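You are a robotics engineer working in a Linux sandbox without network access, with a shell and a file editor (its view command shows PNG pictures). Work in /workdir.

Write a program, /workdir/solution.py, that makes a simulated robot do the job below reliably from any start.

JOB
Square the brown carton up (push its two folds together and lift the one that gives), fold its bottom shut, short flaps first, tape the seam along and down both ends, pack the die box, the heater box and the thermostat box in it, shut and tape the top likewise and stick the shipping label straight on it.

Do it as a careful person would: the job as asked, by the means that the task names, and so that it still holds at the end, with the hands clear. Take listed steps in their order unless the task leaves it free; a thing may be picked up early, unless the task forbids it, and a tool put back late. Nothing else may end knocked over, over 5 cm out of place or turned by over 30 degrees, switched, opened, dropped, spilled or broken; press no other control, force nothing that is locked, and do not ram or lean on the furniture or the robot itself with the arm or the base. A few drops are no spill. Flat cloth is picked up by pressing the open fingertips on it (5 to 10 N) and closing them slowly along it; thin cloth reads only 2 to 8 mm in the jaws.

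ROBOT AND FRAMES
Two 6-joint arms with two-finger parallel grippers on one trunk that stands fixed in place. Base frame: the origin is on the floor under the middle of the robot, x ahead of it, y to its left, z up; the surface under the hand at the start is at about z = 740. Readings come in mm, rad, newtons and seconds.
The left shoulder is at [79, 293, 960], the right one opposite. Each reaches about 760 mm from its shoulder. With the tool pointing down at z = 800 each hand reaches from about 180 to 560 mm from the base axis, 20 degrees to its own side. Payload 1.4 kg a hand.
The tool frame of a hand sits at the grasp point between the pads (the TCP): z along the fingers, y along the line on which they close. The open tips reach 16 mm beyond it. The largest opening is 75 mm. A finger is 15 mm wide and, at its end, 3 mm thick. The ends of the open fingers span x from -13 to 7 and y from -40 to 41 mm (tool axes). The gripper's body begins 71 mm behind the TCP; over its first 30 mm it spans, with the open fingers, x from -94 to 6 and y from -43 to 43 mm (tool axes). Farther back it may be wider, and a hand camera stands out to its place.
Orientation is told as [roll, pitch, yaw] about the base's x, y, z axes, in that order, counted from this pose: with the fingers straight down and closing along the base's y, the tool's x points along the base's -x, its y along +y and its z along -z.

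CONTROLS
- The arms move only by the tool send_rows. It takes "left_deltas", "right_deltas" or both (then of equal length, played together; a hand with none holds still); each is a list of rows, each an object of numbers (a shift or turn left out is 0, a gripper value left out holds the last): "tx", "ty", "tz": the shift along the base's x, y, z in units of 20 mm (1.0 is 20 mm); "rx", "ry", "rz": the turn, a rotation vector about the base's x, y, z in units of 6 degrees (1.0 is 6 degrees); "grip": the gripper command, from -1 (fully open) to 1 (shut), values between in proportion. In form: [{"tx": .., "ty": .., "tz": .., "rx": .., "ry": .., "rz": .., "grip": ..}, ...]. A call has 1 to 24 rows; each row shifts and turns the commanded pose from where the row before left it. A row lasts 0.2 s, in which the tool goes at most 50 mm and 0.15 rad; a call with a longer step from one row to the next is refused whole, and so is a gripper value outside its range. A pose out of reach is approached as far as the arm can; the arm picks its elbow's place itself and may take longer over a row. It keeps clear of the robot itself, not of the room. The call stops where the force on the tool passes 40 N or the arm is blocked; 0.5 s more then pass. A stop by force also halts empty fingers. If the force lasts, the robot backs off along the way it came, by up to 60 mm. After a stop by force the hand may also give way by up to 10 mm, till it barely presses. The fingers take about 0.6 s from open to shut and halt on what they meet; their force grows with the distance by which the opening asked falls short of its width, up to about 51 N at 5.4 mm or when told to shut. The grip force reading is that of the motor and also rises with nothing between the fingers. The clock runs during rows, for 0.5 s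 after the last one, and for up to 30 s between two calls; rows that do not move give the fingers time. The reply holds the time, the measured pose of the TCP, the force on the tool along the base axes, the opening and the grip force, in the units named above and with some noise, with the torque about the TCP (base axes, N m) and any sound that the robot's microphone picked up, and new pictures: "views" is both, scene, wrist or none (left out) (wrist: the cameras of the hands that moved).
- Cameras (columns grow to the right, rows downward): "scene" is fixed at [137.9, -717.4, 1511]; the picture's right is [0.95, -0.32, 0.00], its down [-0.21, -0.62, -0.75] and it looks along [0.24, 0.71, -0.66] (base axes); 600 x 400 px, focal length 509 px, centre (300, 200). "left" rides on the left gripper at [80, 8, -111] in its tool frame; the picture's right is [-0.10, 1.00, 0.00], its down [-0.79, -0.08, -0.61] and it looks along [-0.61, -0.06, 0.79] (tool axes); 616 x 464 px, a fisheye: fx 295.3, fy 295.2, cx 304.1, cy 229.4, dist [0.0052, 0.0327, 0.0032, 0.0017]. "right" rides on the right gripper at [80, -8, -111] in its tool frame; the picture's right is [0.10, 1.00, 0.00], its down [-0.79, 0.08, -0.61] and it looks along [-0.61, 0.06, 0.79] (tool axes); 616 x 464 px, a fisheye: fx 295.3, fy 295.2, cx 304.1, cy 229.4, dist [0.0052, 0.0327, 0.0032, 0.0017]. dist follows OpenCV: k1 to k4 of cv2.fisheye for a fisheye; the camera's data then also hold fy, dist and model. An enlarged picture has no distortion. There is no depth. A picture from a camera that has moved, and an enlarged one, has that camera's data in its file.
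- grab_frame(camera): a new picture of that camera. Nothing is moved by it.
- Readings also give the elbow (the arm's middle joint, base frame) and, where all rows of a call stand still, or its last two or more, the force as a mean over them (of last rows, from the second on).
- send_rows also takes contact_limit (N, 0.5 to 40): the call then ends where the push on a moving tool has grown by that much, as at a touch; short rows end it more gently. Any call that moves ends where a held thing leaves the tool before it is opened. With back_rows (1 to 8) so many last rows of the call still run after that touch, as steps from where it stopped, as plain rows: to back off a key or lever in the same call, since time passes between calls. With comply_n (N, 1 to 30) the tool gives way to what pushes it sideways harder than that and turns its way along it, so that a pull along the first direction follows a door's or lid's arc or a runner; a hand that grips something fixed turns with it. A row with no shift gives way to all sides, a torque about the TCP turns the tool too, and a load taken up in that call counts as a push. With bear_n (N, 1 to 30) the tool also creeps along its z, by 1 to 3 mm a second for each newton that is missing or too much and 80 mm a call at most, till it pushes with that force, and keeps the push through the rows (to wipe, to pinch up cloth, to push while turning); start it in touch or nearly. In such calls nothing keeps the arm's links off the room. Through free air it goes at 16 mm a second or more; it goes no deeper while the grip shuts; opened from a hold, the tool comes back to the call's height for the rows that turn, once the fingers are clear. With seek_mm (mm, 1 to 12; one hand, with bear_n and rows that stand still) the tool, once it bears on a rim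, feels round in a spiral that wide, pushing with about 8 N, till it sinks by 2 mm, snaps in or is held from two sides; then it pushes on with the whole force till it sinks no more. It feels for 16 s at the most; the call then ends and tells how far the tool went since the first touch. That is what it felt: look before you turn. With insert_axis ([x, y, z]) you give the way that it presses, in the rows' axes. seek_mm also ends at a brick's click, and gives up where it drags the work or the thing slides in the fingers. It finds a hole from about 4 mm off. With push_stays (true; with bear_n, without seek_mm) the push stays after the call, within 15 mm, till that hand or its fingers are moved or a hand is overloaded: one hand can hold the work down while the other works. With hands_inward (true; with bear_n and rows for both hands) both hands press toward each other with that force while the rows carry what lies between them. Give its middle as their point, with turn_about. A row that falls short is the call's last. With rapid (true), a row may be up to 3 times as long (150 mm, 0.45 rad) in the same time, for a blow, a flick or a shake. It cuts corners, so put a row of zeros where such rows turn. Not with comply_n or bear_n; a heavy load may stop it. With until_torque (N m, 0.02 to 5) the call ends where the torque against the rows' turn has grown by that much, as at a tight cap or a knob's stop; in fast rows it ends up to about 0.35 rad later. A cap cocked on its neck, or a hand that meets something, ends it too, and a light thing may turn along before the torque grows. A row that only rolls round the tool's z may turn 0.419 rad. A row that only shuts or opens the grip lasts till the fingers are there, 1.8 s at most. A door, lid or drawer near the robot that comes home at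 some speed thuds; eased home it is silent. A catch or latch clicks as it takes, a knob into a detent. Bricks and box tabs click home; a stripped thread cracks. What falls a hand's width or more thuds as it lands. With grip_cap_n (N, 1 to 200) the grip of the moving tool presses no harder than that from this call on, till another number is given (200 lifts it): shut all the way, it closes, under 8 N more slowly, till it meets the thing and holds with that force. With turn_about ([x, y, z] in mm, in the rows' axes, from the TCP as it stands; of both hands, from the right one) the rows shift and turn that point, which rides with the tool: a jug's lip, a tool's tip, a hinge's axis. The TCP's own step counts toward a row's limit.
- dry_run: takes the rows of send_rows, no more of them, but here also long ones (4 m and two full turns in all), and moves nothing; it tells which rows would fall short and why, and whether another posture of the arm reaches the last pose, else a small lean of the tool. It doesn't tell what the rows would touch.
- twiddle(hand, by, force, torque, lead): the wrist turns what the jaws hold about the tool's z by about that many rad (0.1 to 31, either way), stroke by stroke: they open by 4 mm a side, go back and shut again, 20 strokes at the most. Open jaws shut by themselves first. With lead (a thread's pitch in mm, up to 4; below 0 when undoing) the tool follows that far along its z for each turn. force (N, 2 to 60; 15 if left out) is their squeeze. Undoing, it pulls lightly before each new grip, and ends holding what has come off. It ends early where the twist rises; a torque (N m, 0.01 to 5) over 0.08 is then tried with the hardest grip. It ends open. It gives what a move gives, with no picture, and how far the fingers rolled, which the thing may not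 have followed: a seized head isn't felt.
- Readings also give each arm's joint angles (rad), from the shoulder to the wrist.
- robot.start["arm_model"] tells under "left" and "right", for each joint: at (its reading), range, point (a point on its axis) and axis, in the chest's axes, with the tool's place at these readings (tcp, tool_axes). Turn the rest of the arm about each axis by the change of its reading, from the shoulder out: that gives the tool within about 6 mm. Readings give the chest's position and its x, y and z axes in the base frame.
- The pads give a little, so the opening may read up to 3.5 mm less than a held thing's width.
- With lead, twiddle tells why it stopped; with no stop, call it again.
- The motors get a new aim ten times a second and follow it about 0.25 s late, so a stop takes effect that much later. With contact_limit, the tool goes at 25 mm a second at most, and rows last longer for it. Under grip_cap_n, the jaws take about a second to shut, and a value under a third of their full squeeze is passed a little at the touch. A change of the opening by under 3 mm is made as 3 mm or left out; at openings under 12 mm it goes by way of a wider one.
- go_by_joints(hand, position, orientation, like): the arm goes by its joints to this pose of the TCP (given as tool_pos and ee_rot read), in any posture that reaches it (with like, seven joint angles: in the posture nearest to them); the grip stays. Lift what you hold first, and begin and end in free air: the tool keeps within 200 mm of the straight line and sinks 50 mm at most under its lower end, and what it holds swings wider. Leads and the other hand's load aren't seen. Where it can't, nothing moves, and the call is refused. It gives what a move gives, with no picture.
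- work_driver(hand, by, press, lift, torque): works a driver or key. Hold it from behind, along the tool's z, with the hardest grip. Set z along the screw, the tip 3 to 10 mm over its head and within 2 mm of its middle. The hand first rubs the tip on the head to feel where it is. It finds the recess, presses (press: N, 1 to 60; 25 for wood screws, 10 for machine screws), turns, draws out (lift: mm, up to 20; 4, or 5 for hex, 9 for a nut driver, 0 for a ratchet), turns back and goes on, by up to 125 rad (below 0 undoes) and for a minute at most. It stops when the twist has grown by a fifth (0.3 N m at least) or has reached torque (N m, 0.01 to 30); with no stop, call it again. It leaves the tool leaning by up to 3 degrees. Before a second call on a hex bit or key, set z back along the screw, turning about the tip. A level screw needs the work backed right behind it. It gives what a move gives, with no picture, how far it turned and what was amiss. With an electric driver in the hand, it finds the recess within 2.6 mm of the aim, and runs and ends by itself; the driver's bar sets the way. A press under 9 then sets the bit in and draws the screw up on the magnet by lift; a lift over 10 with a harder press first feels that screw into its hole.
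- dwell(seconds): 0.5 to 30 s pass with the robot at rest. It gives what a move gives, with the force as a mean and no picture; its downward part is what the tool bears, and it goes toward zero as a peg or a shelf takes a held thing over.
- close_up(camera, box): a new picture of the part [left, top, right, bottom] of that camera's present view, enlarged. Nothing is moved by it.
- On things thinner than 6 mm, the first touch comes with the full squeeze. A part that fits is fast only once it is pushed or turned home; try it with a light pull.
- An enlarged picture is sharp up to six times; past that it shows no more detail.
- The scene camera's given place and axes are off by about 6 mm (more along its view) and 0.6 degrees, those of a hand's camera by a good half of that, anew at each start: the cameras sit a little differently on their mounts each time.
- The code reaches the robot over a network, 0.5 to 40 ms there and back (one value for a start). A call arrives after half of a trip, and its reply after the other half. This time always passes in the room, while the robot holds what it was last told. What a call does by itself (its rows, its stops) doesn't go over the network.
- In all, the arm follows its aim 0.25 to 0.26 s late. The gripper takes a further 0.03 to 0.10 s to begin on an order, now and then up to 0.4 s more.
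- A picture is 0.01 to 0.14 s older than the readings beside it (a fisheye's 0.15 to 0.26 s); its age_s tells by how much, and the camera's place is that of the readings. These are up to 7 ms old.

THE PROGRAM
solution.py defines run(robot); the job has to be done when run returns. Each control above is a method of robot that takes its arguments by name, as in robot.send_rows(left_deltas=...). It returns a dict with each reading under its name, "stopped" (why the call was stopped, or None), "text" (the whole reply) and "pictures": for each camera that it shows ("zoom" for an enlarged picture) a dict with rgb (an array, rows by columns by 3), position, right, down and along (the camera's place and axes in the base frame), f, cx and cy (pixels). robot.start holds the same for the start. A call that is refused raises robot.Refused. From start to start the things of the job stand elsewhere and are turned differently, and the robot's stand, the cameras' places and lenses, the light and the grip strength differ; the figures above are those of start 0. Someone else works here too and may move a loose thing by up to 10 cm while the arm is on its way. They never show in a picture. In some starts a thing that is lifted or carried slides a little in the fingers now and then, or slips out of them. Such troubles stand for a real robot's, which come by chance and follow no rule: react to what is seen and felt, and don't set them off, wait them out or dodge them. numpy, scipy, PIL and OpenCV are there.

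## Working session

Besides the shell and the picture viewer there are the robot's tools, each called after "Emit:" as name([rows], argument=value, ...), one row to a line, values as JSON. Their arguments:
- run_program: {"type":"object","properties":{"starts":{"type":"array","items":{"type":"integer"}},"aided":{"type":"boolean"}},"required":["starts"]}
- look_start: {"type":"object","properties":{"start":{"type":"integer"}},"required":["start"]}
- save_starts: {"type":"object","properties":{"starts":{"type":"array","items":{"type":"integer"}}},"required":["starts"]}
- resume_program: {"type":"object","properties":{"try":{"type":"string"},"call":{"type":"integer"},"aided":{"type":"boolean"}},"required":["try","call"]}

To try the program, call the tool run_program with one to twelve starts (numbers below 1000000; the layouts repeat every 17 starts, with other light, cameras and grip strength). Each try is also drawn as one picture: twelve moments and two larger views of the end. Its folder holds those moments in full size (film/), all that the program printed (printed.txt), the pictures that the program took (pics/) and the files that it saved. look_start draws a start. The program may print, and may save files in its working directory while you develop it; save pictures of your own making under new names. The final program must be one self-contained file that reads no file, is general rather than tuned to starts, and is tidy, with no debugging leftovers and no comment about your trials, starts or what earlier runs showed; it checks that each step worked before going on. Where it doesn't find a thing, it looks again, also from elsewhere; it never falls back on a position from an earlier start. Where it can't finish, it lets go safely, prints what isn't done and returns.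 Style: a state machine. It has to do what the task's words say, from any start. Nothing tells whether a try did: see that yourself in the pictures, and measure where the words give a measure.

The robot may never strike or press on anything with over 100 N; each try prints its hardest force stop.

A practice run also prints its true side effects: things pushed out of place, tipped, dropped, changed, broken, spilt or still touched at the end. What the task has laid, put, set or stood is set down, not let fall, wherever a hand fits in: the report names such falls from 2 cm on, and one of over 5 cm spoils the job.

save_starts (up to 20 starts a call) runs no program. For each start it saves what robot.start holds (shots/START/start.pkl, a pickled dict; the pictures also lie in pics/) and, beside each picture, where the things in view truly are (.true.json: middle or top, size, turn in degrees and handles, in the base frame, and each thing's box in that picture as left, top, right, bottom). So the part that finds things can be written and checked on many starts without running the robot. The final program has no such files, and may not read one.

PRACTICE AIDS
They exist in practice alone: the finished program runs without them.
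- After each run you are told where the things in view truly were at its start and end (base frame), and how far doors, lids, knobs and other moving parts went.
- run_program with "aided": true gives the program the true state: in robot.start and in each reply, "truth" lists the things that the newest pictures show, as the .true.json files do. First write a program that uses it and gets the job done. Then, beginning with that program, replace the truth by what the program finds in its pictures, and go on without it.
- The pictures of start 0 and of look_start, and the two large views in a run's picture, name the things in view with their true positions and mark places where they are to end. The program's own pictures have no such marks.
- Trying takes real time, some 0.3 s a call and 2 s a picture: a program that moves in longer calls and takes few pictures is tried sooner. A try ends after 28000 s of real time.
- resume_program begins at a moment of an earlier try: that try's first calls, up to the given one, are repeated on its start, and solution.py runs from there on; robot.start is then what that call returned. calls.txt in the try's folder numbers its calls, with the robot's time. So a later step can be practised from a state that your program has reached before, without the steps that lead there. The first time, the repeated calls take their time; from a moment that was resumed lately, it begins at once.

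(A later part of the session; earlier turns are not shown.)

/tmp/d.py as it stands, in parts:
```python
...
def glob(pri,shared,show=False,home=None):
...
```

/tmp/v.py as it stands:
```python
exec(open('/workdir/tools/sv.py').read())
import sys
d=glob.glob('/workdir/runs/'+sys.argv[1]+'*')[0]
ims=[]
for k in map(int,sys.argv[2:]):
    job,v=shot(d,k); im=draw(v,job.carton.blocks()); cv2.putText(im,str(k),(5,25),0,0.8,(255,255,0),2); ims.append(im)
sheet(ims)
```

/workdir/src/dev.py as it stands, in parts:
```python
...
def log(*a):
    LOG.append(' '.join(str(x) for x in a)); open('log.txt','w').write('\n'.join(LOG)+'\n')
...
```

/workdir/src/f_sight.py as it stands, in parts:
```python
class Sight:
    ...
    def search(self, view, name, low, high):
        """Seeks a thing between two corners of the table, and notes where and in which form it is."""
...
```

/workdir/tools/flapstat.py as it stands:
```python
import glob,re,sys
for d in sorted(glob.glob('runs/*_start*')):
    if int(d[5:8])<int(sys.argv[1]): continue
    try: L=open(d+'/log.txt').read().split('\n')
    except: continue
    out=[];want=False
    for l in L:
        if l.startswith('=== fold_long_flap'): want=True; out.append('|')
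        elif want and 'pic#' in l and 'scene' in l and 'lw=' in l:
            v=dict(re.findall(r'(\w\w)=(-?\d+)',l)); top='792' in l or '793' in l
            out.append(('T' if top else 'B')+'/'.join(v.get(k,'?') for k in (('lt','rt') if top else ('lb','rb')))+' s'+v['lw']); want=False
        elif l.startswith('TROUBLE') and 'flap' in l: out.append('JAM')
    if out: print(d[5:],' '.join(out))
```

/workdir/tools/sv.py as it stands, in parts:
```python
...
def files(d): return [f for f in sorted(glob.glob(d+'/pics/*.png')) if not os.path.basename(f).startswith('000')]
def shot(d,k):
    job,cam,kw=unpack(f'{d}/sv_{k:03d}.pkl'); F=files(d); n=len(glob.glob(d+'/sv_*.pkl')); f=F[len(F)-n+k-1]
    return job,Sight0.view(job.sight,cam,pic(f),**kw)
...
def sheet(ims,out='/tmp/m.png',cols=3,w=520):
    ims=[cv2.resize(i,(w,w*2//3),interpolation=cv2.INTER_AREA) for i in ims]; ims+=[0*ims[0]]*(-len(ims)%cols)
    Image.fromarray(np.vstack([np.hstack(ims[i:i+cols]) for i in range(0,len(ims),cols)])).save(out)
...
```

```bash
cd /workdir; for s in 21 23 20; do echo "--- $s"; awk '/=== fold_long_flap/{c++} c>=1 && c<=2' runs/098_start$s/log.txt | awk '/=== tape_end/{exit} {print}' | grep -v "clamp\|travel\|make_way\|LOCATE" | cut -c1-210; done
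```

```text
--- 21
=== fold_long_flap call 185 t345
[186] pic#44 scene C[328,-123,861]y-90t90 lb=85 lw=87 rb=84
[188] pic#45 left C[328,-123,861]y-90t90 lb=85 lw=87 rb=84
[189] pic#46 right C[328,-123,861]y-90t90 lb=85 lw=87 rb=84
   RECHECK carton x=[ 404. -126.  -89.   87.    0.   -0.   -0.   -0.] err=[ 4.3 -1.5  0.3] m0.95 s0.49 n304
[197] pic#47 scene C[348,-173,861]y-45t90 lb=85 lw=87 rb=84
[198] t364 fold:1435<fold_long_flap:1966 | r [ 330 -196 996] e[-1.2 -5.4 -6 ] r2 F[ 2 -1 1] g0
[199] t368 fold:1435<fold_long_flap:1966 | l [ 477 -60 1003] e[0.7 1.7 1.4] r0 F[-5 1 -2] g0
[200] pic#48 left C[348,-173,861]y-45t90 lb=85 lw=87 rb=84
[201] pic#49 right C[348,-173,861]y-45t90 lb=85 lw=87 rb=84
   RECHECK carton x=[ 405. -126.  -46.   87.   -0.   -0.   -0.   -0.] err=[ 3.6 -0.  -0.6] m0.90 s0.13 n222
[203] t371 fold:1438<fold_long_flap:1966 | l [477 -65 900] e[ 4 -1.8 3.9] r1 F[-4 2 0] g0 | r [ 332 -187 966] e[-1.7 -0.3 -2.6] r0 F[ 1 1 -3] g0
[204] t372 fold:1438<fold_long_flap:1966 | l [474 -64 897] e[ 1.9 -1 1.4] r0 F[ 2 -0 0] g0 | r [ 333 -187 970] e[-0.6 -0.4 1.4] r0 F[-3 -0 -2] g0
[204] t372 fold:1438<fold_long_flap:1966 | l [474 -64 897] e[ 1.9 -1 1.4] r0 F[ 2 -0 0] g0 | r [ 333 -187 970] e[-0.6 -0.4 1.4] r0 F[-3 -0 -2] g0
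[205] t374 fold:1440<fold_long_flap:1966 | l [459 -74 888] e[-1.6 -0.2 -7.8] r1 F[7 2 1] g0 | r [ 384 -143 963] e[5.7 4 1.8] r2 F[-6 -5 1] g0
[206] t378 fold:1445<fold_long_flap:1966 | l [460 -73 888] e[-0.6 0.9 -8.4] r1 F[ 2 -1 -1] g0 | r [ 391 -136 915] e[1.5 0.7 1 ] r1 F[-1 -2 14] g0
[207] t379 fold:1447<fold_long_flap:1966 | l [475 -60 900] e[-1.7 -0.4 -1.6] r0 F[-5 2 -1] g0 | r [ 376 -148 967] e[-0.6 0.8 -0.1] r0 F[-1 0 -2] g0
[208] t381 fold:1448<fold_long_flap:1966 | l [478 -61 999] e[ 2 -0.9 -2.9] r1 F[-2 0 -2] g0 | r [ 369 -155 1003] e[-0.2 0.9 1.1] r1 F[ 0 0 -2] g0
=== fold_long_flap call 208 t381
[209] pic#50 scene C[354,-170,861]y-46t90 fb=49 lb=88 lw=88 rb=85
[210] t384 fold:1435<fold_long_flap:1966 | l [479 -57 995] e[-1.8 -0.9 -7.1] r2 F[ 3 -2 1] g0
[211] t385 fold:1435<fold_long_flap:1966 | r [ 339 -188 1003] e[ 0.9 -0.6 1.5] r1 F[2 2 1] g0
[212] pic#51 left C[354,-170,861]y-46t90 fb=49 lb=88 lw=88 rb=85
[213] pic#52 right C[354,-170,861]y-46t90 fb=49 lb=88 lw=88 rb=85
   RECHECK carton x=[ 411. -122.  -46.   88.   -0.    0.    0.    0.] err=[ 4.2 -0.5 -0.4] m0.83 s0.15 n197
[215] t388 fold:1438<fold_long_flap:1966 | l [479 -56 970] e[-2.2 2.3 1.3] r1 F[-4 2 -0] g0 | r [ 348 -183 896] e[3.9 1.1 0.4] r1 F[ 3 -1 -0] g0
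[216] t389 fold:1438<fold_long_flap:1966 | l [481 -59 973] e[ 0.1 -0.5 4.2] r0 F[-2 2 0] g0 | r [ 343 -185 894] e[-0.6 -1.3 -1.6] r1 F[ 1 0 -1] g0
[217] t390 fold:1438<fold_long_flap:1966 | l [482 -60 974] e[ 1.4 -1.4 5.5] r1 F[-1 1 0] g0
[217] t390 fold:1438<fold_long_flap:1966 | l [482 -60 974] e[ 1.4 -1.4 5.5] r1 F[-1 1 0] g0 | r [ 342 -186 894] e[-1.6 -1.5 -2.2] r1 F[ 2 -1 -0] g0
[218] t392 fold:1440<fold_long_flap:1966 | l [441 -91 956] e[ 4.5 8 -4.8] r2 F[7 2 4] g0 | r [ 360 -169 902] e[4.7 3.8 5.6] r1 F[-8 -4 -0] g0
[219] t393 fold:1443<fold_long_flap:1966 | l [ 419 -109 957] e[-18.1 -10.2 -4.4] r3 F[ 4 -1 5] g0 | r [ 363 -167 902] e[7.5 6.2 5.9] r2 F[-5 -3 -2] g0
[220] t397 fold:1445<fold_long_flap:1966 | l [ 413 -109 916] e[-13 0.6 2.1] r2 F[-4 2 16] g0 | r [ 373 -164 908] e[17.9 9 12 ] r4 F[-2 -1 -1] g0
[221] t399 fold:1447<fold_long_flap:1966 | l [439 -97 964] e[-0.3 -0.4 -2.8] r0 F[-0 1 -2] g0 | r [ 341 -186 902] e[ 1.4 1.2 -0 ] r0 F[2 2 1] g0
[222] t400 fold:1448<fold_long_flap:1966 | l [447 -91 999] e[ 0.2 -1 -2.5] r0 F[-1 0 -3] g0 | r [ 339 -187 1004] e[-0.6 0.1 1.7] r1 F[-0 1 -2] g0
--- 23
=== fold_long_flap call 214 t387
[216] pic#48 scene C[335,-122,861]y-92t90 lb=85 lw=87 rb=84
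[218] pic#49 left C[335,-122,861]y-92t90 lb=85 lw=87 rb=84
[219] pic#50 right C[335,-122,861]y-92t90 lb=85 lw=87 rb=84
   RECHECK carton x=[ 412. -132.  -91.   87.    0.   -0.   -0.   -0.] err=[ 4.9 -4.6  0.7] m0.97 s0.49 n302
[226] pic#51 scene C[355,-171,861]y-47t90 lb=85 lw=87 rb=84
[227] t409 fold:1435<fold_long_flap:1966 | r [ 344 -194 1008] e[ 2.1 -1 6.1] r1 F[ 3 -0 2] g0
[228] t412 fold:1435<fold_long_flap:1966 | l [486 -60 999] e[-0.5 2.9 -2.7] r0 F[-5 2 -2] g0
[229] pic#52 left C[355,-171,861]y-47t90 lb=85 lw=87 rb=84
[230] pic#53 right C[355,-171,861]y-47t90 lb=85 lw=87 rb=84
   RECHECK carton x=[ 413. -128.  -46.   87.    0.   -0.   -0.   -0.] err=[ 3.2 -4.5  0.3] m0.93 s0.15 n235
[231] t414 fold:1438<fold_long_flap:1966 | l [480 -67 896] e[-1.2 -0.7 -0.1] r0 F[1 0 1] g0 | r [ 340 -191 968] e[-2.1 -1 -1.5] r1 F[ 1 -0 -0] g0
[232] t416 fold:1440<fold_long_flap:1966 | l [469 -76 890] e[-0.1 0.3 -5.8] r1 F[ 8 2 -0] g0 | r [ 389 -148 956] e[ 1.8 2 -5.4] r0 F[-6 -5 2] g0
[233] t420 fold:1445<fold_long_flap:1966 | l [473 -74 890] e[ 4.4 2.4 -5.8] r2 F[ 3 0 -1] g0 | r [ 396 -140 916] e[-1.8 -0.2 2 ] r1 F[-2 -2 17] g0
[234] t422 fold:1447<fold_long_flap:1966 | l [484 -64 902] e[-0.5 -1.1 0.4] r1 F[-5 2 -1] g0 | r [ 382 -150 965] e[-2.8 2.1 -1.7] r1 F[-1 1 -2] g0
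[235] t424 fold:1448<fold_long_flap:1966 | l [487 -64 998] e[ 2.4 -1.7 -3.7] r1 F[-2 0 -2] g0 | r [ 374 -158 1000] e[-3 1.1 -2.2] r1 F[-0 -0 -2] g0
=== fold_long_flap call 235 t424
[236] pic#54 scene C[362,-169,861]y-46t90 fb=50 lb=88 lw=88 rb=85
[237] t427 fold:1435<fold_long_flap:1966 | l [492 -58 998] e[ 1.1 -0.9 -3.7] r1 F[ 5 -2 2] g0
[238] t428 fold:1435<fold_long_flap:1966 | r [ 351 -190 1004] e[2 0.2 1.7] r0 F[2 1 2] g0
[239] pic#55 left C[362,-169,861]y-46t90 fb=50 lb=88 lw=88 rb=85
[240] pic#56 right C[362,-169,861]y-46t90 fb=50 lb=88 lw=88 rb=85
   RECHECK carton x=[ 420. -124.  -46.   88.    0.    0.    0.   -0.] err=[ 4.4 -3.4  0.5] m0.91 s0.16 n229
[242] t432 fold:1438<fold_long_flap:1966 | r [ 359 -186 899] e[5.6 1.6 3.4] r1 F[-1 -1 -2] g0
[243] t432 fold:1438<fold_long_flap:1966 | r [ 350 -189 894] e[-3.1 -1 -2.5] r1 F[ 2 0 -0] g0
[244] t433 fold:1438<fold_long_flap:1966 | r [ 355 -188 897] e[ 1.2 -0.4 1.4] r1 F[2 0 0] g0
[244] t433 fold:1438<fold_long_flap:1966 | l [490 -60 972] e[0.3 0.7 2.7] r1 F[ 3 -1 2] g0 | r [ 355 -188 897] e[ 1.2 -0.4 1.4] r1 F[2 0 0] g0
[245] t436 fold:1440<fold_long_flap:1966 | l [ 444 -100 960] e[-1.4 1.9 -1.4] r1 F[6 3 3] g0 | r [ 366 -175 895] e[ 0.6 1.4 -1.1] r0 F[-7 -4 -1] g0
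[246] t437 fold:1443<fold_long_flap:1966 | l [ 410 -119 953] e[-35.6 -17.1 -8.3] r6 F[2 0 2] g0 | r [ 385 -167 907] e[20.4 9.4 11.3] r5 F[-2 -4 -1] g0
[247] t440 fold:1445<fold_long_flap:1966 | l [ 425 -111 917] e[-9.2 1.1 2.6] r1 F[-2 1 13] g0 | r [ 379 -172 903] e[14.3 5.1 7.3] r3 F[-2 0 -1] g0
[248] t442 fold:1447<fold_long_flap:1966 | l [445 -99 969] e[-2.5 0.4 2.5] r1 F[-1 -0 -2] g0 | r [ 349 -191 904] e[-0.8 0.2 1.7] r0 F[3 2 0] g0
[249] t444 fold:1448<fold_long_flap:1966 | l [ 453 -93 1004] e[-1.9 0.1 1.7] r0 F[-3 1 -1] g0 | r [ 350 -190 1007] e[0.6 0.4 5 ] r1 F[-1 -1 -1] g0
--- 20
=== fold_long_flap call 145 t299
[147] pic#38 scene C[316,-130,861]y-90t90 lb=84 lw=87 rb=83
[149] pic#39 left C[316,-130,861]y-90t90 lb=84 lw=87 rb=83
[150] pic#40 right C[316,-130,861]y-90t90 lb=84 lw=87 rb=83
   RECHECK carton x=[ 390. -125.  -89.   87.    0.   -0.   -0.   -0.] err=[2.6 7.3 0.3] m0.93 s0.60 n308
[157] pic#41 scene C[333,-187,861]y-44t90 lb=84 lw=87 rb=83
[158] t322 fold:1435<fold_long_flap:1966 | r [ 309 -199 1000] e[-4.9 -2.1 -1.6] r1 F[ 2 -0 1] g0
[159] t326 fold:1435<fold_long_flap:1966 | l [ 453 -62 1003] e[-1.3 0.6 0.9] r1 F[-5 2 -2] g0
[160] pic#42 left C[333,-187,861]y-44t90 lb=84 lw=87 rb=83
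[161] pic#43 right C[333,-187,861]y-44t90 lb=84 lw=87 rb=83
   RECHECK carton x=[ 388. -127.  -44.   87.   -0.    0.   -0.   -0.] err=[ 2.6 10.1  0.2] m0.94 s0.23 n233
[163] t329 fold:1438<fold_long_flap:1966 | r [ 320 -191 972] e[0.7 0.6 2.8] r1 F[ 2 -0 0] g0
[163] t329 fold:1438<fold_long_flap:1966 | l [454 -65 895] e[ 0.3 -1.7 -1.3] r1 F[1 0 1] g0 | r [ 320 -191 972] e[0.7 0.6 2.8] r1 F[ 2 -0 0] g0
[164] t331 fold:1440<fold_long_flap:1966 | l [442 -76 895] e[-0.1 -1.8 -1.3] r0 F[7 1 0] g0 | r [ 366 -149 957] e[ 2.9 1 -4 ] r1 F[-6 -5 3] g0
[165] t335 fold:1445<fold_long_flap:1966 | l [445 -74 894] e[ 2.7 -0.3 -1.5] r1 F[ 5 -1 -0] g0 | r [ 373 -140 916] e[-0.4 -0.1 1.8] r0 F[-1 -1 17] g0
[166] t336 fold:1447<fold_long_flap:1966 | l [458 -61 906] e[ 0.1 -1.3 4.3] r1 F[-4 2 -0] g0 | r [ 360 -151 964] e[-0.3 0.9 -2.8] r1 F[ 0 1 -2] g0
[167] t338 fold:1448<fold_long_flap:1966 | l [458 -60 999] e[ 0.1 -0.8 -2.7] r1 F[-3 2 -2] g0 | r [ 353 -158 1000] e[-0.6 0.7 -1.8] r1 F[-1 -0 -2] g0
=== fold_long_flap call 167 t338
[168] pic#44 scene C[340,-181,861]y-45t90 fb=49 lb=88 lw=88 rb=86
[169] t341 fold:1435<fold_long_flap:1966 | l [ 461 -55 1005] e[-0.1 0.7 2.7] r0 F[1 1 1] g0
[170] t342 fold:1435<fold_long_flap:1966 | r [ 324 -192 1003] e[ 1.5 -0.3 1.3] r0 F[2 1 1] g0
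[171] pic#45 left C[340,-181,861]y-45t90 fb=49 lb=88 lw=88 rb=86
[172] pic#46 right C[340,-181,861]y-45t90 fb=49 lb=88 lw=88 rb=86
   RECHECK carton x=[ 394. -121.  -45.   89.   -0.   -0.    0.   -0.] err=[ 2.   9.9 -0.2] m0.96 s0.21 n241
[174] t345 fold:1438<fold_long_flap:1966 | r [ 334 -185 896] e[4.5 0.6 0.1] r1 F[-2 -2 -0] g0
[175] t346 fold:1438<fold_long_flap:1966 | r [ 331 -186 900] e[1.9 0.4 3.7] r1 F[ 2 -0 0] g0
[176] t347 fold:1438<fold_long_flap:1966 | r [ 329 -185 896] e[0.2 1.2 0.1] r1 F[0 0 2] g0
[176] t347 fold:1438<fold_long_flap:1966 | l [463 -58 969] e[ 0.4 -2.1 0.3] r0 F[ 4 -2 1] g0 | r [ 329 -185 896] e[0.2 1.2 0.1] r1 F[0 0 2] g0
[177] t349 fold:1440<fold_long_flap:1966 | l [419 -95 953] e[-0.6 3.2 -8.2] r1 F[9 3 4] g0 | r [ 343 -173 898] e[2.5 1.6 1.7] r1 F[-7 -5 1] g0
[178] t353 fold:1445<fold_long_flap:1966 | l [ 412 -102 918] e[3.8 6.6 3.6] r2 F[-1 4 15] g0 | r [ 343 -174 897] e[2 0.2 0.9] r1 F[-3 -2 -1] g0
[179] t355 fold:1447<fold_long_flap:1966 | l [422 -98 967] e[ 0 -2 0.2] r0 F[-1 0 -2] g0 | r [ 327 -190 903] e[ 1.5 -0.5 1.4] r0 F[2 1 1] g0
[180] t356 fold:1448<fold_long_flap:1966 | l [ 427 -91 1006] e[-1.9 -1.7 3.7] r0 F[-3 2 -2] g0 | r [ 327 -190 1003] e[ 1 -1 0.5] r1 F[-1 0 -2] g0
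```

```bash
cd /workdir; mkdir -p /tmp/old; tar xzf bak/src_093.tgz -C /tmp/old; grep -n "_FOLD =" /tmp/old/src/h_job.py; awk '/def fold\(/,/def rate_grips/' /tmp/old/src/g_skill.py | tail -18; python3 tools/flapstat.py 83; for r in 095_start8 096_start8 097_start8; do echo "-- $r"; grep -E "fold:14(4[0-9]|3[89]).*fold_long|TROUBLE|=== fold_long" runs/$r/log.txt | cut -c1-190 | head -22; done
```

```text
40:SHORT_FOLD = ((-2, 58, 0, 2), (20, 55, 20, 4), (41, 43, 45, 4), (52, 22, 70, 4), (53, 2, 90, 4), (52, -11, 90, 4))
41:LONG_FOLD = ((-4, 58, 0, 2), (8, 58, 15, 5), (20, 56, 25, 7), (41, 43, 45, 7), (52, 22, 70, 6), (53, 4, 90, 6), (53, 2, 90, 9))
        def go(*steps, **how):
            rig.move(**{h: [Goal(spot(d, z), pusher, 0, push) for (d, z, push), _ in steps],
                        OTHER[h]: [Goal(spot(across + d, z), backstop, 0, push) for _, (d, z, push) in steps]}, **how)
        self.space.approach(**{h: Goal(spot(-25, 90), pusher, 0), OTHER[h]: Goal(spot(across + 25, 90), backstop, 0)})
        self.sight.recheck('carton', *HANDS)
        crease = carton.crease(flap)[0]
        go(((-22, 57, None), (20, -16, None)), settle=3)
        carton.forms = [before.folded(angle, flap) for angle in (0, rest)]
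        steps = [((d, z, force*(cosd(slope)*inward - sind(slope)*EZ)), (4, -16, -0.7*force*cosd(slope)*inward)) for d, z, slope, force in path]
        go(((-12, 57, TOUCH), (4, -16, TOUCH)), *steps[:-3], speed=60)
        expect((rig.lag(OTHER[h]) - rig.lag(h)) @ inward < 27, "the flap doesn't give", remedy)
        go(*steps[-3:], speed=60, hold=10*(flap > 1))
        expect(norm(rig.lag(h)) < 20, "the flap doesn't go down", remedy)
        go(((50, 22, TOUCH), (10, -16, TOUCH)), ((35, 55, TOUCH), (25, -10, TOUCH)), speed=80)
        go(((25, 90, None), (25, 90, None)))
        carton.form, carton.forms = carton.forms[1], []

    def rate_grips(self, h, name, grips, x):
083_start12 | B84/83 s87 | B88/86 s89
083_start2 | B84/84 s88 | B88/86 s89
083_start6 | B86/83 s87 | B88/85 s88
083_start8 | B84/84 s87 | B87/87 s89
084_start3 | B84/84 s87 | B88/85 s88 | T84/82 s89 | T87/86 s89
084_start4 | B85/83 s88 | B88/86 s89 | T84/82 s88 | T87/86 s89
084_start5 | B85/83 s87 | B88/86 s89 | T84/82 s89 | T87/86 s89
084_start9 | B85/83 s88 | B88/86 s89 | T84/82 s88 JAM | T84/82 s88 | T87/86 s89
085_start13 | B85/84 s87 | B88/85 s88 | T84/82 s89 | T87/86 s89
085_start14 | B85/84 s88 JAM | B85/83 s87 | B88/85 s88 | T84/82 s88 JAM | T84/82 s88 | T87/86 s89
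085_start15 | B84/84 s88 | B88/86 s89 | T84/74 s89 JAM | T84/74 s89 JAM | T84/74 s89 JAM
085_start16 | B85/84 s87 | B88/85 s88
089_start15 | B84/84 s87 | B87/86 s89 | T84/82 s88 | T87/86 s89
089_start6 | B85/83 s88 | B88/85 s88 | T84/82 s89 | T87/86 s89
093_start15 | B85/84 s87 | B88/85 s88 | T84/82 s89 | T87/86 s89
093_start16 | B85/84 s87 | B88/85 s88 | T84/82 s88 | T87/86 s89
093_start2 | B85/84 s88 | B88/86 s89 | T84/82 s89 | T87/86 s89
093_start9 | B85/84 s88 | B88/85 s88 | T84/82 s88 | T87/86 s89
095_start12 | B85/83 s88 | B88/85 s88 | T84/82 s89 | T87/86 s89
095_start18 | B84/84 s87 | B88/86 s89
095_start7 | B85/84 s87 | B88/86 s89 | T84/82 s88 | T87/86 s89
095_start8 | B84/84 s87 | JAM | B88/85 s88 | T84/82 s88 | JAM | T87/86 s89 JAM | T87/85 s89 JAM | T86/84 s89 JAM
096_start8 | JAM T87/86 s89 | T88/86 s89 JAM
097_start8 |
098_start20 | B84/83 s87 | B88/86 s88 | T84/82 s88 | T87/86 s89
098_start21 | B85/84 s87 | B88/85 s88
098_start22 | B85/84 s87 | B88/85 s88
098_start23 | B85/84 s87 | B88/85 s88
098_start25 | B85/83 s88 | B88/85 s88
098_start27 | B86/84 s87 | B88/85 s88 | T84/82 s88 | T87/86 s89
098_start28 | B85/85 s87 | B88/86 s88
098_start30 | B85/83 s88 | B86/86 s90
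-- 095_start8
=== fold_long_flap call 174 t327
[196] t365 fold:1438<fold_long_flap:1956 | l [495 -61 998] e[ 3.8 -1.9 -3.7] r1 F[-0 0 -2] g0 | r [ 380 -150 1002] e[-1.6 1.7 0.1] r1 F[ 0 0 -2] g0
=== fold_long_flap call 196 t365
TROUBLE the flap doesn't go down ['fold_long_flap:1956', 'fold:1436', 'expect:30']
=== fold_long_flap call 206 t382
[217] t400 fold:1438<fold_long_flap:1956 | l [ 443 -92 1008] e[-1.2 -0.7 6.2] r1 F[-4 2 -1] g0 | r [ 346 -190 1006] e[4.6 2.9 4.2] r2 F[-2 0 -1] g0
TROUBLE the hand doesn't get down to the tape gun ['tape_end:1972', 'take:1471', 'grasp:1457', 'expect:30']
=== fold_long_flap call 635 t1057
[659] t1097 fold:1438<fold_long_flap:1956 | l [490 -52 934] e[-1.9 0.4 0.9] r1 F[-1 -1 -1] g0 | r [ 392 -156 931] e[-0.5 0.7 -2 ] r0 F[-0 0 -1] g0
=== fold_long_flap call 659 t1097
TROUBLE the flap doesn't go down ['fold_long_flap:1956', 'fold:1436', 'expect:30']
=== fold_long_flap call 668 t1113
TROUBLE the flap doesn't go down ['fold_long_flap:1956', 'fold:1436', 'expect:30']
=== fold_long_flap call 703 t1192
TROUBLE the flap doesn't go down ['fold_long_flap:1956', 'fold:1436', 'expect:30']
=== fold_long_flap call 753 t1294
TROUBLE the flap doesn't go down ['fold_long_flap:1956', 'fold:1436', 'expect:30']
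-- 096_start8
=== fold_long_flap call 659 t1097
[667] t1107 fold:1438<fold_long_flap:1966 | r [ 366 -190 826] e[ 1.2 0.2 -1.1] r0 F[-0 0 -1] g0
[668] t1107 fold:1438<fold_long_flap:1966 | l [495 -57 900] e[ 0.6 -0.6 -0.2] r0 F[1 0 2] g0 | r [ 366 -190 826] e[ 1.2 0.2 -1.1] r0 F[-0 0 -1] g0
[670] t1109 fold:1440<fold_long_flap:1966 | l [460 -87 887] e[ 5.5 10.6 -5.3] r2 F[6 5 5] g0 | r [ 379 -177 829] e[2.8 2.1 2.3] r1 F[-5 -3 0] g0
[672] t1114 fold:1445<fold_long_flap:1966 | l [474 -91 854] e[31.6 19.9 8.6] r7 F[ 2 6 16] g0 | r [ 371 -181 826] e[-5 -1.9 -1 ] r2 F[-3 -1 -0] g0
TROUBLE the flap doesn't go down ['fold_long_flap:1966', 'fold:1446', 'expect:30']
=== fold_long_flap call 697 t1177
[719] t1207 fold:1438<fold_long_flap:1966 | l [494 -65 910] e[ 6.5 -2.4 10.3] r2 F[1 3 8] g0 | r [ 365 -196 830] e[7.2 0.8 3.3] r1 F[-1 -0 0] g0
[721] t1208 fold:1438<fold_long_flap:1966 | l [493 -65 909] e[ 6 -2.2 9.4] r2 F[0 2 7] g0 | r [ 353 -198 824] e[-5.5 -1.4 -2.7] r1 F[ 1 0 -1] g0
[723] t1209 fold:1438<fold_long_flap:1966 | l [493 -65 909] e[ 5.7 -2.3 9 ] r2 F[-1 3 9] g0 | r [ 359 -196 826] e[ 0.7 0.6 -0.6] r0 F[ 1 -0 -1] g0
[724] t1209 fold:1438<fold_long_flap:1966 | l [493 -65 909] e[ 5.7 -2.3 9 ] r2 F[-1 3 9] g0 | r [ 359 -196 826] e[ 0.7 0.6 -0.6] r0 F[ 1 -0 -1] g0
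[726] t1211 fold:1440<fold_long_flap:1966 | l [ 401 -110 866] e[-47 -6.3 -26 ] r9 F[0 1 1] g0 | r [ 378 -182 833] e[9.3 2.8 6.2] r1 F[-3 -1 0] g0
[728] t1216 fold:1445<fold_long_flap:1966 | l [426 -95 847] e[-9 21.9 1.6] r7 F[-5 7 23] g0 | r [ 377 -184 832] e[7.4 1.2 4.9] r1 F[-1 -0 1] g0
TROUBLE the flap doesn't go down ['fold_long_flap:1966', 'fold:1446', 'expect:30']
-- 097_start8
=== fold_long_flap call 659 t1097
[667] t1107 fold:1438<fold_long_flap:1966 | r [ 369 -190 827] e[ 3.6 0.1 -0 ] r1 F[ 1 1 -0] g0
[669] t1108 fold:1438<fold_long_flap:1966 | r [ 365 -191 826] e[-0.7 -0.4 -0.6] r0 F[ 2 0 -1] g0
[670] t1108 fold:1438<fold_long_flap:1966 | l [497 -57 900] e[ 2.1 -0.9 0.3] r0 F[-0 -0 3] g0 | r [ 365 -191 826] e[-0.7 -0.4 -0.6] r0 F[ 2 0 -1] g0
[672] t1110 fold:1440<fold_long_flap:1966 | l [456 -91 884] e[ 2.9 8.8 -7.8] r2 F[7 4 4] g0 | r [ 378 -176 829] e[2.1 2.7 2.4] r0 F[-6 -4 0] g0
[674] t1111 fold:1443<fold_long_flap:1966 | l [454 -92 884] e[ 1.7 8 -8.3] r2 F[7 5 2] g0 | r [ 379 -176 830] e[2.2 3 2.6] r0 F[-6 -4 2] g0
[676] t1116 fold:1445<fold_long_flap:1966 | l [ 442 -101 847] e[-0.4 9.8 2 ] r2 F[-3 6 16] g0 | r [ 378 -179 828] e[1.8 0.4 1.4] r1 F[-0 -0 -0] g0
[678] t1118 fold:1447<fold_long_flap:1966 | l [454 -96 890] e[-0.9 1.8 -8.1] r1 F[-1 -1 -1] g0 | r [ 360 -194 832] e[-2.3 0.1 -0.9] r0 F[ 3 1 -2] g0
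[680] t1119 fold:1448<fold_long_flap:1966 | l [461 -89 926] e[-1.1 1.5 -6.8] r1 F[ 0 -0 -2] g0 | r [ 362 -194 934] e[ 0.6 -0 0.9] r1 F[-0 1 -2] g0
```

```bash
cd /workdir; cat > tools/foldstat.py <<'E'
import glob,re,sys,numpy as np
for d in sorted(glob.glob('runs/*_start*')):
    if int(d[5:8])<int(sys.argv[1]): continue
    try: L=open(d+'/log.txt').read().split('\n')
    except: continue
    secs=[];cur=None
    for l in L:
        if l.startswith('==='):
            cur=[] if 'fold_long' in l else None
            if cur is not None: secs.append(cur)
        elif cur is not None: cur.append(l)
    for s in secs:
        rows=[];seen=[];pre=''
        for l in s:
            if 'pic#' in l and ' C[' in l: pre=l
            m=re.search(r'fold:(\d+)<',l)
            if m and m[1] not in seen: seen.append(m[1])
            hs=re.findall(r'\| ([lr]) \[([^\]]*)\] e\[([^\]]*)\] r\d+ F\[([^\]]*)\]',l)
            if m and len(hs)==2 and len(seen)>=3 and len(rows)<4:
                P={h:[np.array(x.split(),float) for x in v] for h,*v in hs}
                h=max(P,key=lambda h:P[h][0][2]); o='l' if h=='r' else 'r'
                yaw=float(re.search(r'y(-?\d+)t',pre)[1]); n=np.array([np.cos(np.radians(yaw+90)),np.sin(np.radians(yaw+90)),0]); n*=np.sign(n@(P[o][0]-P[h][0]))
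                z0=912 if '861' in pre else 843
                rows.append(f"{h}({153-(P[o][0]-P[h][0])@n:.0f},{P[h][0][2]-z0:.0f} F{-P[h][2]@n:.0f},{P[h][2][2]:.0f} b{P[o][1]@n:.0f})")
        if rows and (len(sys.argv)<3 or rows[0][0]==sys.argv[2]): print(d[5:].replace('_start','_'),'B' if z0>900 else 'T',' '.join(rows[:3]),'JAM' if any('TROUBLE' in l for l in s) else '')
E
python3 tools/foldstat.py 83 l; echo; python3 tools/foldstat.py 83 r | cut -c1-75
```

```text
083_12 B l(38,46 F6,5 b-1) l(56,6 F1,9 b0) l(20,54 F0,-1 b-1) 
083_2 B l(40,44 F6,5 b0) l(54,4 F1,14 b1) l(19,63 F-1,-1 b-0) 
083_6 B l(36,46 F6,5 b-0) l(52,5 F-1,8 b1) l(21,56 F0,-2 b-0) 
083_8 B l(40,45 F6,6 b-6) l(58,4 F0,9 b-4) l(18,51 F-1,-2 b1) 
084_3 B l(43,45 F6,4 b-3) l(58,5 F-1,9 b-2) l(21,54 F0,-1 b-0) 
084_3 T l(46,42 F5,5 b-1) l(58,4 F1,14 b-0) l(19,52 F-1,-2 b-1) 
084_4 B l(40,44 F6,5 b0) l(54,7 F2,13 b1) l(19,62 F-0,-2 b-0) 
084_4 T l(45,39 F6,6 b-2) l(56,6 F2,16 b-1) l(21,47 F1,-2 b-2) 
084_5 B l(39,43 F8,4 b-10) l(60,6 F1,10 b-9) l(24,52 F0,-2 b-4) 
084_5 T l(41,39 F6,5 b-5) l(53,4 F4,19 b-4) l(18,46 F0,-2 b1) 
084_9 B l(43,42 F6,5 b-4) l(57,4 F2,14 b-3) l(21,58 F0,-2 b-2) 
084_9 T l(34,38 F9,6 b-2) l(49,2 F2,20 b-2) l(19,45 F0,-1 b1) 
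085_13 B l(33,46 F8,4 b-5) l(60,6 F0,9 b-4) l(24,50 F0,-2 b-2) 
085_13 T l(37,42 F6,5 b-1) l(51,4 F2,16 b1) l(21,50 F-1,-2 b-0) 
085_14 B l(44,43 F6,5 b-3) l(56,5 F3,11 b-2) l(19,59 F-1,-3 b1) 
085_14 T l(38,44 F6,4 b1) l(53,4 F1,12 b2) l(20,54 F-1,-1 b-1) 
085_15 B l(46,39 F7,4 b-3) l(54,4 F3,14 b-2) l(21,56 F-1,-2 b-1) 
085_16 B l(46,47 F5,4 b-5) l(61,5 F1,11 b-4) l(21,59 F0,-2 b-1) 
089_15 B l(46,40 F7,5 b-3) l(57,4 F1,13 b-3) l(20,57 F-1,-2 b-0) 
089_15 T l(41,41 F6,4 b-2) l(53,4 F3,15 b-1) l(20,50 F0,-2 b-0) 
089_6 B l(33,49 F6,6 b-1) l(53,5 F1,9 b-0) l(23,55 F-1,-2 b-2) 
089_6 T l(41,38 F7,5 b-2) l(51,3 F3,15 b-1) l(21,48 F-1,-1 b-0) 
093_15 B l(45,43 F6,5 b-4) l(59,5 F0,8 b-3) l(21,51 F-1,-2 b-1) 
093_15 T l(38,39 F8,6 b-1) l(49,4 F3,16 b-0) l(22,47 F-1,-2 b-1) 
093_16 B l(49,42 F5,5 b-4) l(60,3 F1,13 b-3) l(19,56 F-1,-1 b1) 
093_16 T l(46,40 F6,4 b-3) l(58,2 F2,15 b-2) l(19,55 F-1,-1 b1) 
093_2 B l(28,49 F7,6 b-3) l(50,7 F1,9 b-2) l(19,53 F0,-2 b-0) 
093_2 T l(41,42 F6,4 b-0) l(53,5 F3,16 b1) l(19,49 F-1,-1 b0) 
093_9 B l(46,40 F5,5 b-3) l(58,4 F1,14 b-2) l(18,59 F-1,-2 b1) 
093_9 T l(43,37 F6,7 b-3) l(53,4 F2,16 b-2) l(21,47 F0,-2 b-2) 
095_12 B l(34,48 F7,5 b0) l(51,6 F1,8 b1) l(18,55 F0,-2 b1) 
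095_12 T l(38,44 F6,6 b1) l(53,4 F1,16 b2) l(20,46 F0,-2 b-1) 
095_18 B l(35,48 F7,5 b-4) l(52,6 F0,8 b-3) l(18,57 F-1,-2 b0) 
095_7 B l(44,40 F7,4 b-4) l(55,4 F1,14 b-3) l(21,54 F-0,-2 b-1) 
095_7 T l(41,36 F6,5 b-4) l(51,3 F3,16 b-3) l(20,47 F0,-1 b-2) 
095_8 B l(27,46 F8,6 b-5) l(20,22 F5,18 b1) JAM
095_8 B l(56,38 F6,4 b-9) l(63,5 F2,14 b-7) l(22,55 F-1,-2 b-2) 
095_8 T l(26,37 F9,6 b-3) l(16,10 F8,18 b4) JAM
095_8 T l(26,38 F9,7 b-5) l(17,9 F8,17 b-3) JAM
095_8 T l(38,45 F7,7 b-0) l(18,11 F6,15 b6) JAM
095_8 T l(32,41 F8,7 b-1) l(16,11 F6,17 b7) JAM
096_8 T l(32,44 F8,5 b-3) l(17,11 F6,16 b5) JAM
096_8 T l(87,23 F1,1 b-9) l(54,4 F2,23 b-6) JAM
097_8 T l(38,41 F8,4 b-3) l(40,41 F8,2 b-4) l(52,4 F2,16 b-2) 
098_20 B l(44,41 F8,4 b-3) l(53,6 F2,15 b-2) l(21,55 F-1,-2 b-1) 
098_20 T l(39,44 F7,3 b1) l(46,43 F7,2 b0) l(56,5 F1,16 b2) 
098_21 B l(41,44 F6,4 b-6) l(72,45 F2,5 b-10) l(86,4 F-1,16 b-19) 
098_22 B l(43,49 F8,3 b-4) l(60,49 F4,4 b-5) l(84,3 F-3,12 b-18) 
098_23 B l(45,48 F6,3 b-1) l(102,41 F1,2 b-21) l(78,5 F-1,13 b-14) 
098_25 B l(38,47 F8,4 b-4) l(43,46 F9,4 b-4) l(76,46 F3,4 b-7) 
098_27 B l(48,44 F6,3 b-5) l(58,4 F2,13 b-4) l(23,56 F-1,-1 b-2) 
098_27 T l(43,42 F9,4 b-2) l(54,3 F2,17 b-0) l(17,52 F0,-2 b1) 
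098_28 B l(45,41 F7,5 b-4) l(56,6 F3,15 b-3) l(19,55 F-2,-1 b-0) 
098_30 B l(39,47 F8,3 b-3) l(62,47 F3,4 b-5) l(83,3 F-1,16 b-15) 

083_12 B r(46,36 F6,4 b-2) r(55,3 F2,16 b1) r(20,51 F-1,-2 b-1) 
083_2 B r(49,39 F7,4 b-2) r(58,3 F3,16 b1) r(20,53 F0,-2 b-1) 
083_6 B r(50,41 F7,3 b-2) r(57,3 F2,14 b1) r(19,55 F0,-2 b-1) 
083_8 B r(54,39 F6,3 b-5) r(63,1 F1,14 b-3) r(20,51 F-1,-1 b-2) 
084_3 B r(47,40 F7,3 b-2) r(58,3 F1,17 b1) r(19,53 F-1,-2 b-0) 
084_3 T r(46,43 F6,3 b1) r(59,3 F1,13 b3) r(17,55 F-1,-2 b-0) 
084_4 B r(46,39 F8,4 b-0) r(55,3 F2,17 b2) r(16,52 F0,-2 b0) 
084_4 T r(48,39 F6,3 b-4) r(58,3 F4,18 b-2) r(19,52 F-1,-2 b-3) 
084_5 B r(53,44 F7,2 b-2) r(65,2 F2,13 b-0) r(24,59 F-1,-1 b0) 
084_5 T r(51,45 F7,3 b-1) r(63,3 F3,13 b1) r(24,54 F0,-2 b-2) 
084_9 B r(48,40 F6,3 b-3) r(58,2 F4,14 b-1) r(20,54 F-1,-2 b-2) 
084_9 T r(51,41 F7,4 b-4) r(60,2 F1,15 b-2) r(19,53 F-1,-3 b-2) 
085_13 B r(47,36 F7,4 b-2) r(54,3 F3,17 b2) r(17,52 F0,-2 b-0) 
085_13 T r(45,41 F6,4 b2) r(56,3 F2,16 b3) r(17,53 F0,-2 b-1) 
085_14 B r(47,39 F8,4 b-2) r(53,2 F4,17 b1) r(19,53 F1,-2 b-1) 
085_14 T r(46,38 F8,5 b-2) r(55,3 F2,18 b0) r(19,53 F0,-2 b-2) 
085_15 B r(47,40 F7,2 b-2) r(57,3 F3,16 b1) r(18,54 F-1,-2 b-1) 
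085_15 T r(12,25 F11,7 b4) JAM
085_15 T r(12,26 F12,7 b4) JAM
085_15 T r(11,25 F12,6 b2) JAM
085_16 B r(50,40 F6,3 b-4) r(59,2 F2,14 b-2) r(19,55 F-1,-2 b-1) 
089_15 B r(46,36 F6,3 b-3) r(54,3 F3,18 b1) r(18,51 F-1,-2 b-1) 
089_15 T r(48,41 F8,3 b-2) r(59,3 F3,17 b-0) r(19,55 F-1,-1 b-1) 
089_6 B r(47,37 F7,2 b-1) r(55,2 F1,17 b1) r(18,54 F0,-2 b-2) 
089_6 T r(45,43 F8,4 b3) r(58,3 F1,15 b4) r(19,55 F-1,-2 b-1) 
093_15 B r(46,38 F6,4 b-3) r(56,3 F2,16 b1) r(18,53 F-1,-2 b-1) 
093_15 T r(46,43 F6,3 b1) r(58,3 F2,14 b3) r(20,55 F-1,-3 b-1) 
093_16 B r(50,41 F6,3 b-3) r(59,2 F1,16 b-1) r(20,55 F0,-2 b-2) 
093_16 T r(51,42 F8,4 b-5) r(61,3 F2,16 b-2) r(19,55 F0,-2 b-0) 
093_2 B r(48,39 F6,2 b-2) r(56,3 F1,15 b0) r(21,54 F-1,-1 b-2) 
093_2 T r(46,39 F6,4 b-4) r(55,3 F3,18 b-1) r(19,53 F-1,-2 b-2) 
093_9 B r(49,41 F7,3 b-2) r(60,1 F1,13 b0) r(18,53 F-1,-2 b0) 
093_9 T r(49,42 F6,5 b-6) r(60,2 F1,13 b-3) r(16,54 F0,-1 b-0) 
095_12 B r(46,39 F6,3 b-1) r(55,3 F2,15 b1) r(16,54 F0,-2 b0) 
095_12 T r(46,41 F6,3 b1) r(57,3 F3,18 b3) r(19,51 F-1,-2 b-2) 
095_18 B r(49,40 F7,3 b-3) r(59,2 F1,13 b-2) r(21,54 F0,-2 b-2) 
095_7 B r(52,42 F6,2 b-3) r(62,1 F1,12 b-2) r(19,55 F0,-2 b-1) 
095_7 T r(50,41 F6,5 b-4) r(61,0 F1,13 b-2) r(18,54 F-1,-2 b-1) 
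095_8 B r(54,44 F7,2 b-3) r(64,2 F1,13 b-1) r(20,53 F-1,-2 b-1) 
095_8 T r(56,43 F7,4 b-5) r(66,1 F0,11 b-3) r(21,53 F0,-2 b-3) 
098_20 B r(48,45 F8,3 b-1) r(56,4 F1,17 b2) r(20,52 F-1,-2 b-1) 
098_20 T r(44,45 F8,2 b-1) r(46,44 F8,2 b-2) r(55,4 F6,18 b1) 
098_21 B r(51,51 F8,1 b-1) r(60,3 F2,14 b0) r(21,55 F1,-2 b-1) 
098_22 B r(48,48 F8,3 b-0) r(57,3 F2,15 b2) r(18,53 F-1,-2 b-1) 
098_23 B r(45,44 F8,2 b0) r(52,4 F3,17 b5) r(20,53 F0,-2 b-1) 
098_25 B r(51,45 F7,3 b-4) r(60,2 F1,16 b-1) r(18,53 F1,-2 b-0) 
098_27 B r(48,46 F7,2 b-1) r(56,2 F2,16 b1) r(21,52 F0,-2 b-3) 
098_27 T r(49,46 F8,2 b-5) r(63,2 F2,16 b-2) r(19,51 F1,-1 b-2) 
098_28 B r(49,48 F9,2 b-4) r(60,1 F-0,13 b-1) r(17,56 F-1,-3 b-1) 
098_30 B r(48,46 F9,3 b-0) r(55,4 F1,16 b3) r(19,54 F-1,-3 b-0) 
```

```bash
cd /workdir; for s in 21 25 30; do echo "--- $s"; n=$(grep -n "held thing left" runs/098_start$s/log.txt | grep "right hand" | head -1 | cut -d: -f1); sed -n "$((n-9)),$((n+1))p" runs/098_start$s/log.txt | sed -E -e 's/<[a-z_]+:[0-9]+//g' -e 's/ +/ /g' | cut -c1-200; done; sed -n 383,420p src/h_job.py
```

```text
--- 21
[279] t482 press:1260 | r [ 488 -197 845] e[-5.5 4.6 -4 ] r2 F[ 6 -4 -3] g22
[280] t483 press:1263 | r [ 487 -196 845] e[-0.3 0.7 -3.5] r2 F[ 7 -4 -2] g22
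[281] t484 press:1260 | r [ 487 -196 845] e[-0.4 0.8 -3.5] r2 F[ 8 -4 -3] g22
[282] t485 press:1263 | r [ 487 -196 845] e[ 0.1 -0.2 -3.5] r2 F[ 9 -3 -3] g22
[283] t486 tape_end:2009 | l [359 -89 918] e[-3.8 -1.2 0.6] r1 F[-3 4 14] g70 | r [ 487 -195 869] e[-0 1 -0.1] r1 F[ 3 -2 -6] g22
[284] t488 tape_end:2009 | l [359 -89 918] e[-3.7 -1.3 0.6] r1 F[-4 5 15] g70 | r [ 486 -197 896] e[-1.2 -0.4 4.2] r1 F[ 1 -4 -6] g22
TROUBLE the tape doesn't take ['tape_end:2011', 'expect:30']
=== tape_end call 284 t488
[285] t490 back_off:1549 | l [316 -50 998] e[-0.2 0.4 -1.2] r0 F[ 0 1 -3] g70 | r [ 402 -234 1150] e[-3 -0.6 -2 ] r0 F[ 0 1 -6] g22
[286] TEXT ['heard: thud', 'stopped in row 11 (right hand): the held thing left the tool; the commanded pose is now the measured one']
[286] t494 put:1524 | r [ 462 -401 1054] e[0 0 0] r0 F[ 0 -1 1] g0
--- 25
[464] t788 press:1260 | r [ 497 -204 849] e[-3.6 5.1 -0.3] r2 F[ 6 -4 -2] g22
[465] t789 press:1263 | r [ 496 -204 849] e[0.4 0.4 0.2] r2 F[ 7 -4 -3] g22
[466] t790 press:1260 | r [ 496 -204 849] e[0.4 0.5 0.2] r2 F[ 8 -4 -2] g22
[467] t791 press:1263 | r [ 496 -204 849] e[0.5 0.4 0.2] r2 F[ 8 -5 -3] g22
[468] t792 tape_end:2009 | l [377 -85 917] e[-3.8 -0.8 0.3] r1 F[-4 6 16] g70 | r [ 492 -206 861] e[-4 -1.6 -7.8] r2 F[ 4 -4 -7] g22
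[469] t794 tape_end:2009 | l [377 -85 917] e[-3.8 -0.9 0.3] r1 F[-5 6 17] g70 | r [ 493 -206 883] e[-3.4 -1.3 -9.2] r2 F[ 1 -4 -7] g22
TROUBLE the tape doesn't take ['tape_end:2011', 'expect:30']
=== tape_end call 469 t794
[470] t797 back_off:1549 | l [339 -45 997] e[ 1.6 -1.1 -2.2] r0 F[ 1 0 -2] g70 | r [ 499 -177 1175] e[ 3.8 1.1 -10.4] r1 F[-3 0 -7] g22
[471] TEXT ['heard: thud', 'stopped in row 19 (right hand): the held thing left the tool; the commanded pose is now the measured one']
[471] t802 put:1524 | r [ 584 -457 988] e[0 0 0] r0 F[-1 0 0] g0
--- 30
[319] t556 press:1260 | r [ 498 -198 855] e[-1.2 8.9 5.7] r2 F[ 6 -4 -3] g22
[320] t557 press:1263 | r [ 496 -198 855] e[2.3 4.6 5.8] r2 F[ 8 -4 -2] g22
[321] t558 press:1260 | r [ 496 -198 855] e[2.4 4.5 5.9] r2 F[ 7 -4 -3] g22
[322] t559 press:1263 | r [ 496 -198 855] e[3.4 3.4 6 ] r2 F[ 7 -4 -4] g22
[323] t561 tape_end:2009 | l [375 -86 915] e[-5.1 0.7 -0.5] r1 F[-3 5 18] g70 | r [ 495 -198 872] e[1.8 3.5 3.1] r1 F[ 3 -4 -7] g22
[324] t563 tape_end:2009 | l [375 -86 915] e[-5.1 0.7 -0.5] r1 F[-4 6 19] g70 | r [ 493 -199 892] e[ 0.6 2.2 -0.2] r1 F[ 1 -5 -6] g22
TROUBLE the tape doesn't take ['tape_end:2011', 'expect:30']
=== tape_end call 324 t563
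[325] t565 back_off:1549 | l [334 -44 995] e[-0.5 1 -2.6] r1 F[ 0 0 -2] g70 | r [ 492 -175 1198] e[ 2.4 -1.5 0.9] r1 F[-4 -1 -8] g22
[326] TEXT ['heard: thud', 'stopped in row 23 (right hand): the held thing left the tool; the commanded pose is now the measured one']
[326] t572 put:1524 | r [ 565 -517 935] e[0 0 0] r0 F[-0 0 1] g0
    def fold_short_flap(self):
        self.turn_carton(-90)
        self.fold(self.folded, SHORT_FOLD, 55)
        self.folded += 1
        return 'fold_short_flap' if self.folded < 2 else 'crease_short_flaps'

    def crease_short_flaps(self):
        """Holds both well past flat for a while. Then they stay down, and the long flaps don't catch on their edges."""
        rig, carton = self.rig, self.carton
        self.turn_carton(-90)
        creases = {LEFT if inward[1] < 0 else RIGHT: (crease, inward) for crease, inward in map(carton.crease, (0, 1))}
        axes = {h: rz(heading(inward)) @ self.lean(h, (16, 22), [(crease + 47*inward + z*EZ, heading(inward)) for z in (70, -45)], twists=(0,))
                for h, (crease, inward) in creases.items()}

        def both(*steps, **how):
            rig.move(**{h: [Goal(crease + d*inward + z*EZ, axes[h], 0, force and -force*EZ) for d, z, force in steps]
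                        for h, (crease, inward) in creases.items()}, **how)
        self.space.approach(**{h: Goal(crease + 30*inward + 90*EZ, axes[h], 0) for h, (crease, inward) in creases.items()})
        self.sight.recheck('carton', *HANDS)
        both((30, 60, None), settle=3)
        carton.forms = [carton.form, carton.form.folded(85, 0, 1)]
        both((40, 38, 2), (52, 22, 4), (52, 5, 4), (51, -15, 4), (48, -30, 4), (45, -45, 4), speed=70)
        rig.call('dwell', seconds=25)
        both((52, -10, 3), (52, 20, 1), speed=70)
        both((30, 90, None))
        carton.form, carton.forms = carton.forms[1], []
        return 'fold_long_flap'

    def fold_long_flap(self):
        self.turn_carton(-45)
        self.carton.x[2] = wrap(self.carton.x[2] + 45, 180) - 45
        self.fold(self.folded, LONG_FOLD, 48, 'crease_short_flaps' if self.tries > 1 else None)
        self.folded += 1
        if self.folded < 4:
            return 'fold_long_flap'
        self.done.add('shut the top' if self.carton.form.lower_shut else 'fold the bottom shut')
        return 'tape_end'
```

```bash
cd /workdir; ls runs/098_start21/film | head -20; for s in 21 25 30; do grep -n "tape gun x=" runs/098_start$s/log.txt | tail -2; grep -n "pic#" runs/098_start$s/log.txt | tail -1 | cut -c1-60; done; awk '/^\[286\] TEXT/{f=1} f' runs/098_start21/log.txt | grep -n "pic#" | head -24 | cut -c1-30 | tr '\n' ' '; echo; awk '/^\[471\] TEXT/{f=1} f' runs/098_start25/log.txt | grep "pic#" | head -24 | cut -c1-24 | tr '\n' ' '; cat tools/v.py
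```

```text
00_0s.png
01_18s.png
02_62s.png
03_86s.png
04_134s.png
05_171s.png
06_253s.png
07_313s.png
08_447s.png
09_525s.png
10_640s.png
11_675s.png
451:   NOTFOUND tape gun x=[ 434. -483.   44.] err=?
482:   NOTFOUND tape gun x=[ 434. -483.   44.] err=?
481:[407] pic#129 right C[348,-169,861]y-45t90 fb=52 kb=20 l
513:   RECHECK tape gun x=[ 507. -542.   39.] err=[-5.3 -6.2 -0.7] m0.87 s0.56 n129
580:   NOTFOUND tape gun x=[ 507. -542.   39.] err=?
579:[501] pic#109 right C[369,-157,861]y-50t90 fb=53 kb=19 l
416:   LOCATE tape gun x=[ 657. -450.  105.] err=?
423:   LOCATE tape gun x=[ 657. -450.  105.] err=?
422:[349] pic#77 scene C[359,-176,861]y-47t90 fb=52 kb=18 lb
8:[290] pic#67 scene C[359,-10 11:[292] pic#68 left C[359,-10 12:[293] pic#69 right C[359,-1 21:[301] pic#70 scene C[348,-1 23:[302] pic#71 scene C[348,-1 24:[303] pic#72 scene C[348,-1 26:[305] pic#73 right C[348,-1 27:[306] pic#74 right C[348,-1 29:[308] pic#75 scene C[348,-1 31:[310] pic#76 left C[348,-16 33:[312] pic#77 left C[348,-16 35:[314] pic#78 left C[348,-16 37:[316] pic#79 left C[348,-16 39:[318] pic#80 left C[348,-16 41:[320] pic#81 left C[348,-16 43:[322] pic#82 right C[348,-1 45:[324] pic#83 right C[348,-1 47:[326] pic#84 right C[348,-1 52:[328] pic#85 scene C[348,-1 54:[329] pic#86 scene C[348,-1 55:[330] pic#87 scene C[348,-1 57:[332] pic#88 right C[348,-1 58:[333] pic#89 right C[348,-1 60:[335] pic#90 scene C[348,-1 
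[476] pic#95 scene C[369 [477] pic#96 scene C[369 [478] pic#97 scene C[369 [480] pic#98 right C[369 [481] pic#99 right C[369 [483] pic#100 scene C[36 [485] pic#101 left C[369 [487] pic#102 left C[369 [489] pic#103 left C[369 [491] pic#104 left C[369 [493] pic#105 left C[369 [495] pic#106 left C[369 [497] pic#107 right C[36 [499] pic#108 right C[36 [501] pic#109 right C[36 exec(open('/workdir/tools/sv.py').read())
import sys
d=min(glob.glob('/workdir/runs/'+sys.argv[1]+'*'),key=len)
ims=[]
for k in map(int,sys.argv[2:]):
    job,v=shot(d,k); im=draw(v,job.carton.blocks()); cv2.putText(im,str(k),(5,25),0,0.8,(255,255,0),2); ims.append(im)
sheet(ims)
```

```bash
cd /workdir; cat > tools/raw.py <<'E'
exec(open('/workdir/tools/sv.py').read())
import sys
ims=[]
for a in sys.argv[1:]:
    r,ks=a.split(':'); d='/workdir/runs/'+r; F=files(d); n=len(glob.glob(d+'/sv_*.pkl'))
    for k in map(int,ks.split(',')):
        im=np.array(Image.open(F[len(F)-n+k-1]).convert('RGB')).copy(); cv2.putText(im,r[-7:]+'#'+str(k),(5,25),0,0.8,(255,255,0),2); ims.append(im)
sheet(ims,w=480)
E
python3 tools/raw.py 098_start21:73,74,75,82,83,84 098_start25:98,99,100,107,108,109
```

```text
(no output)
```

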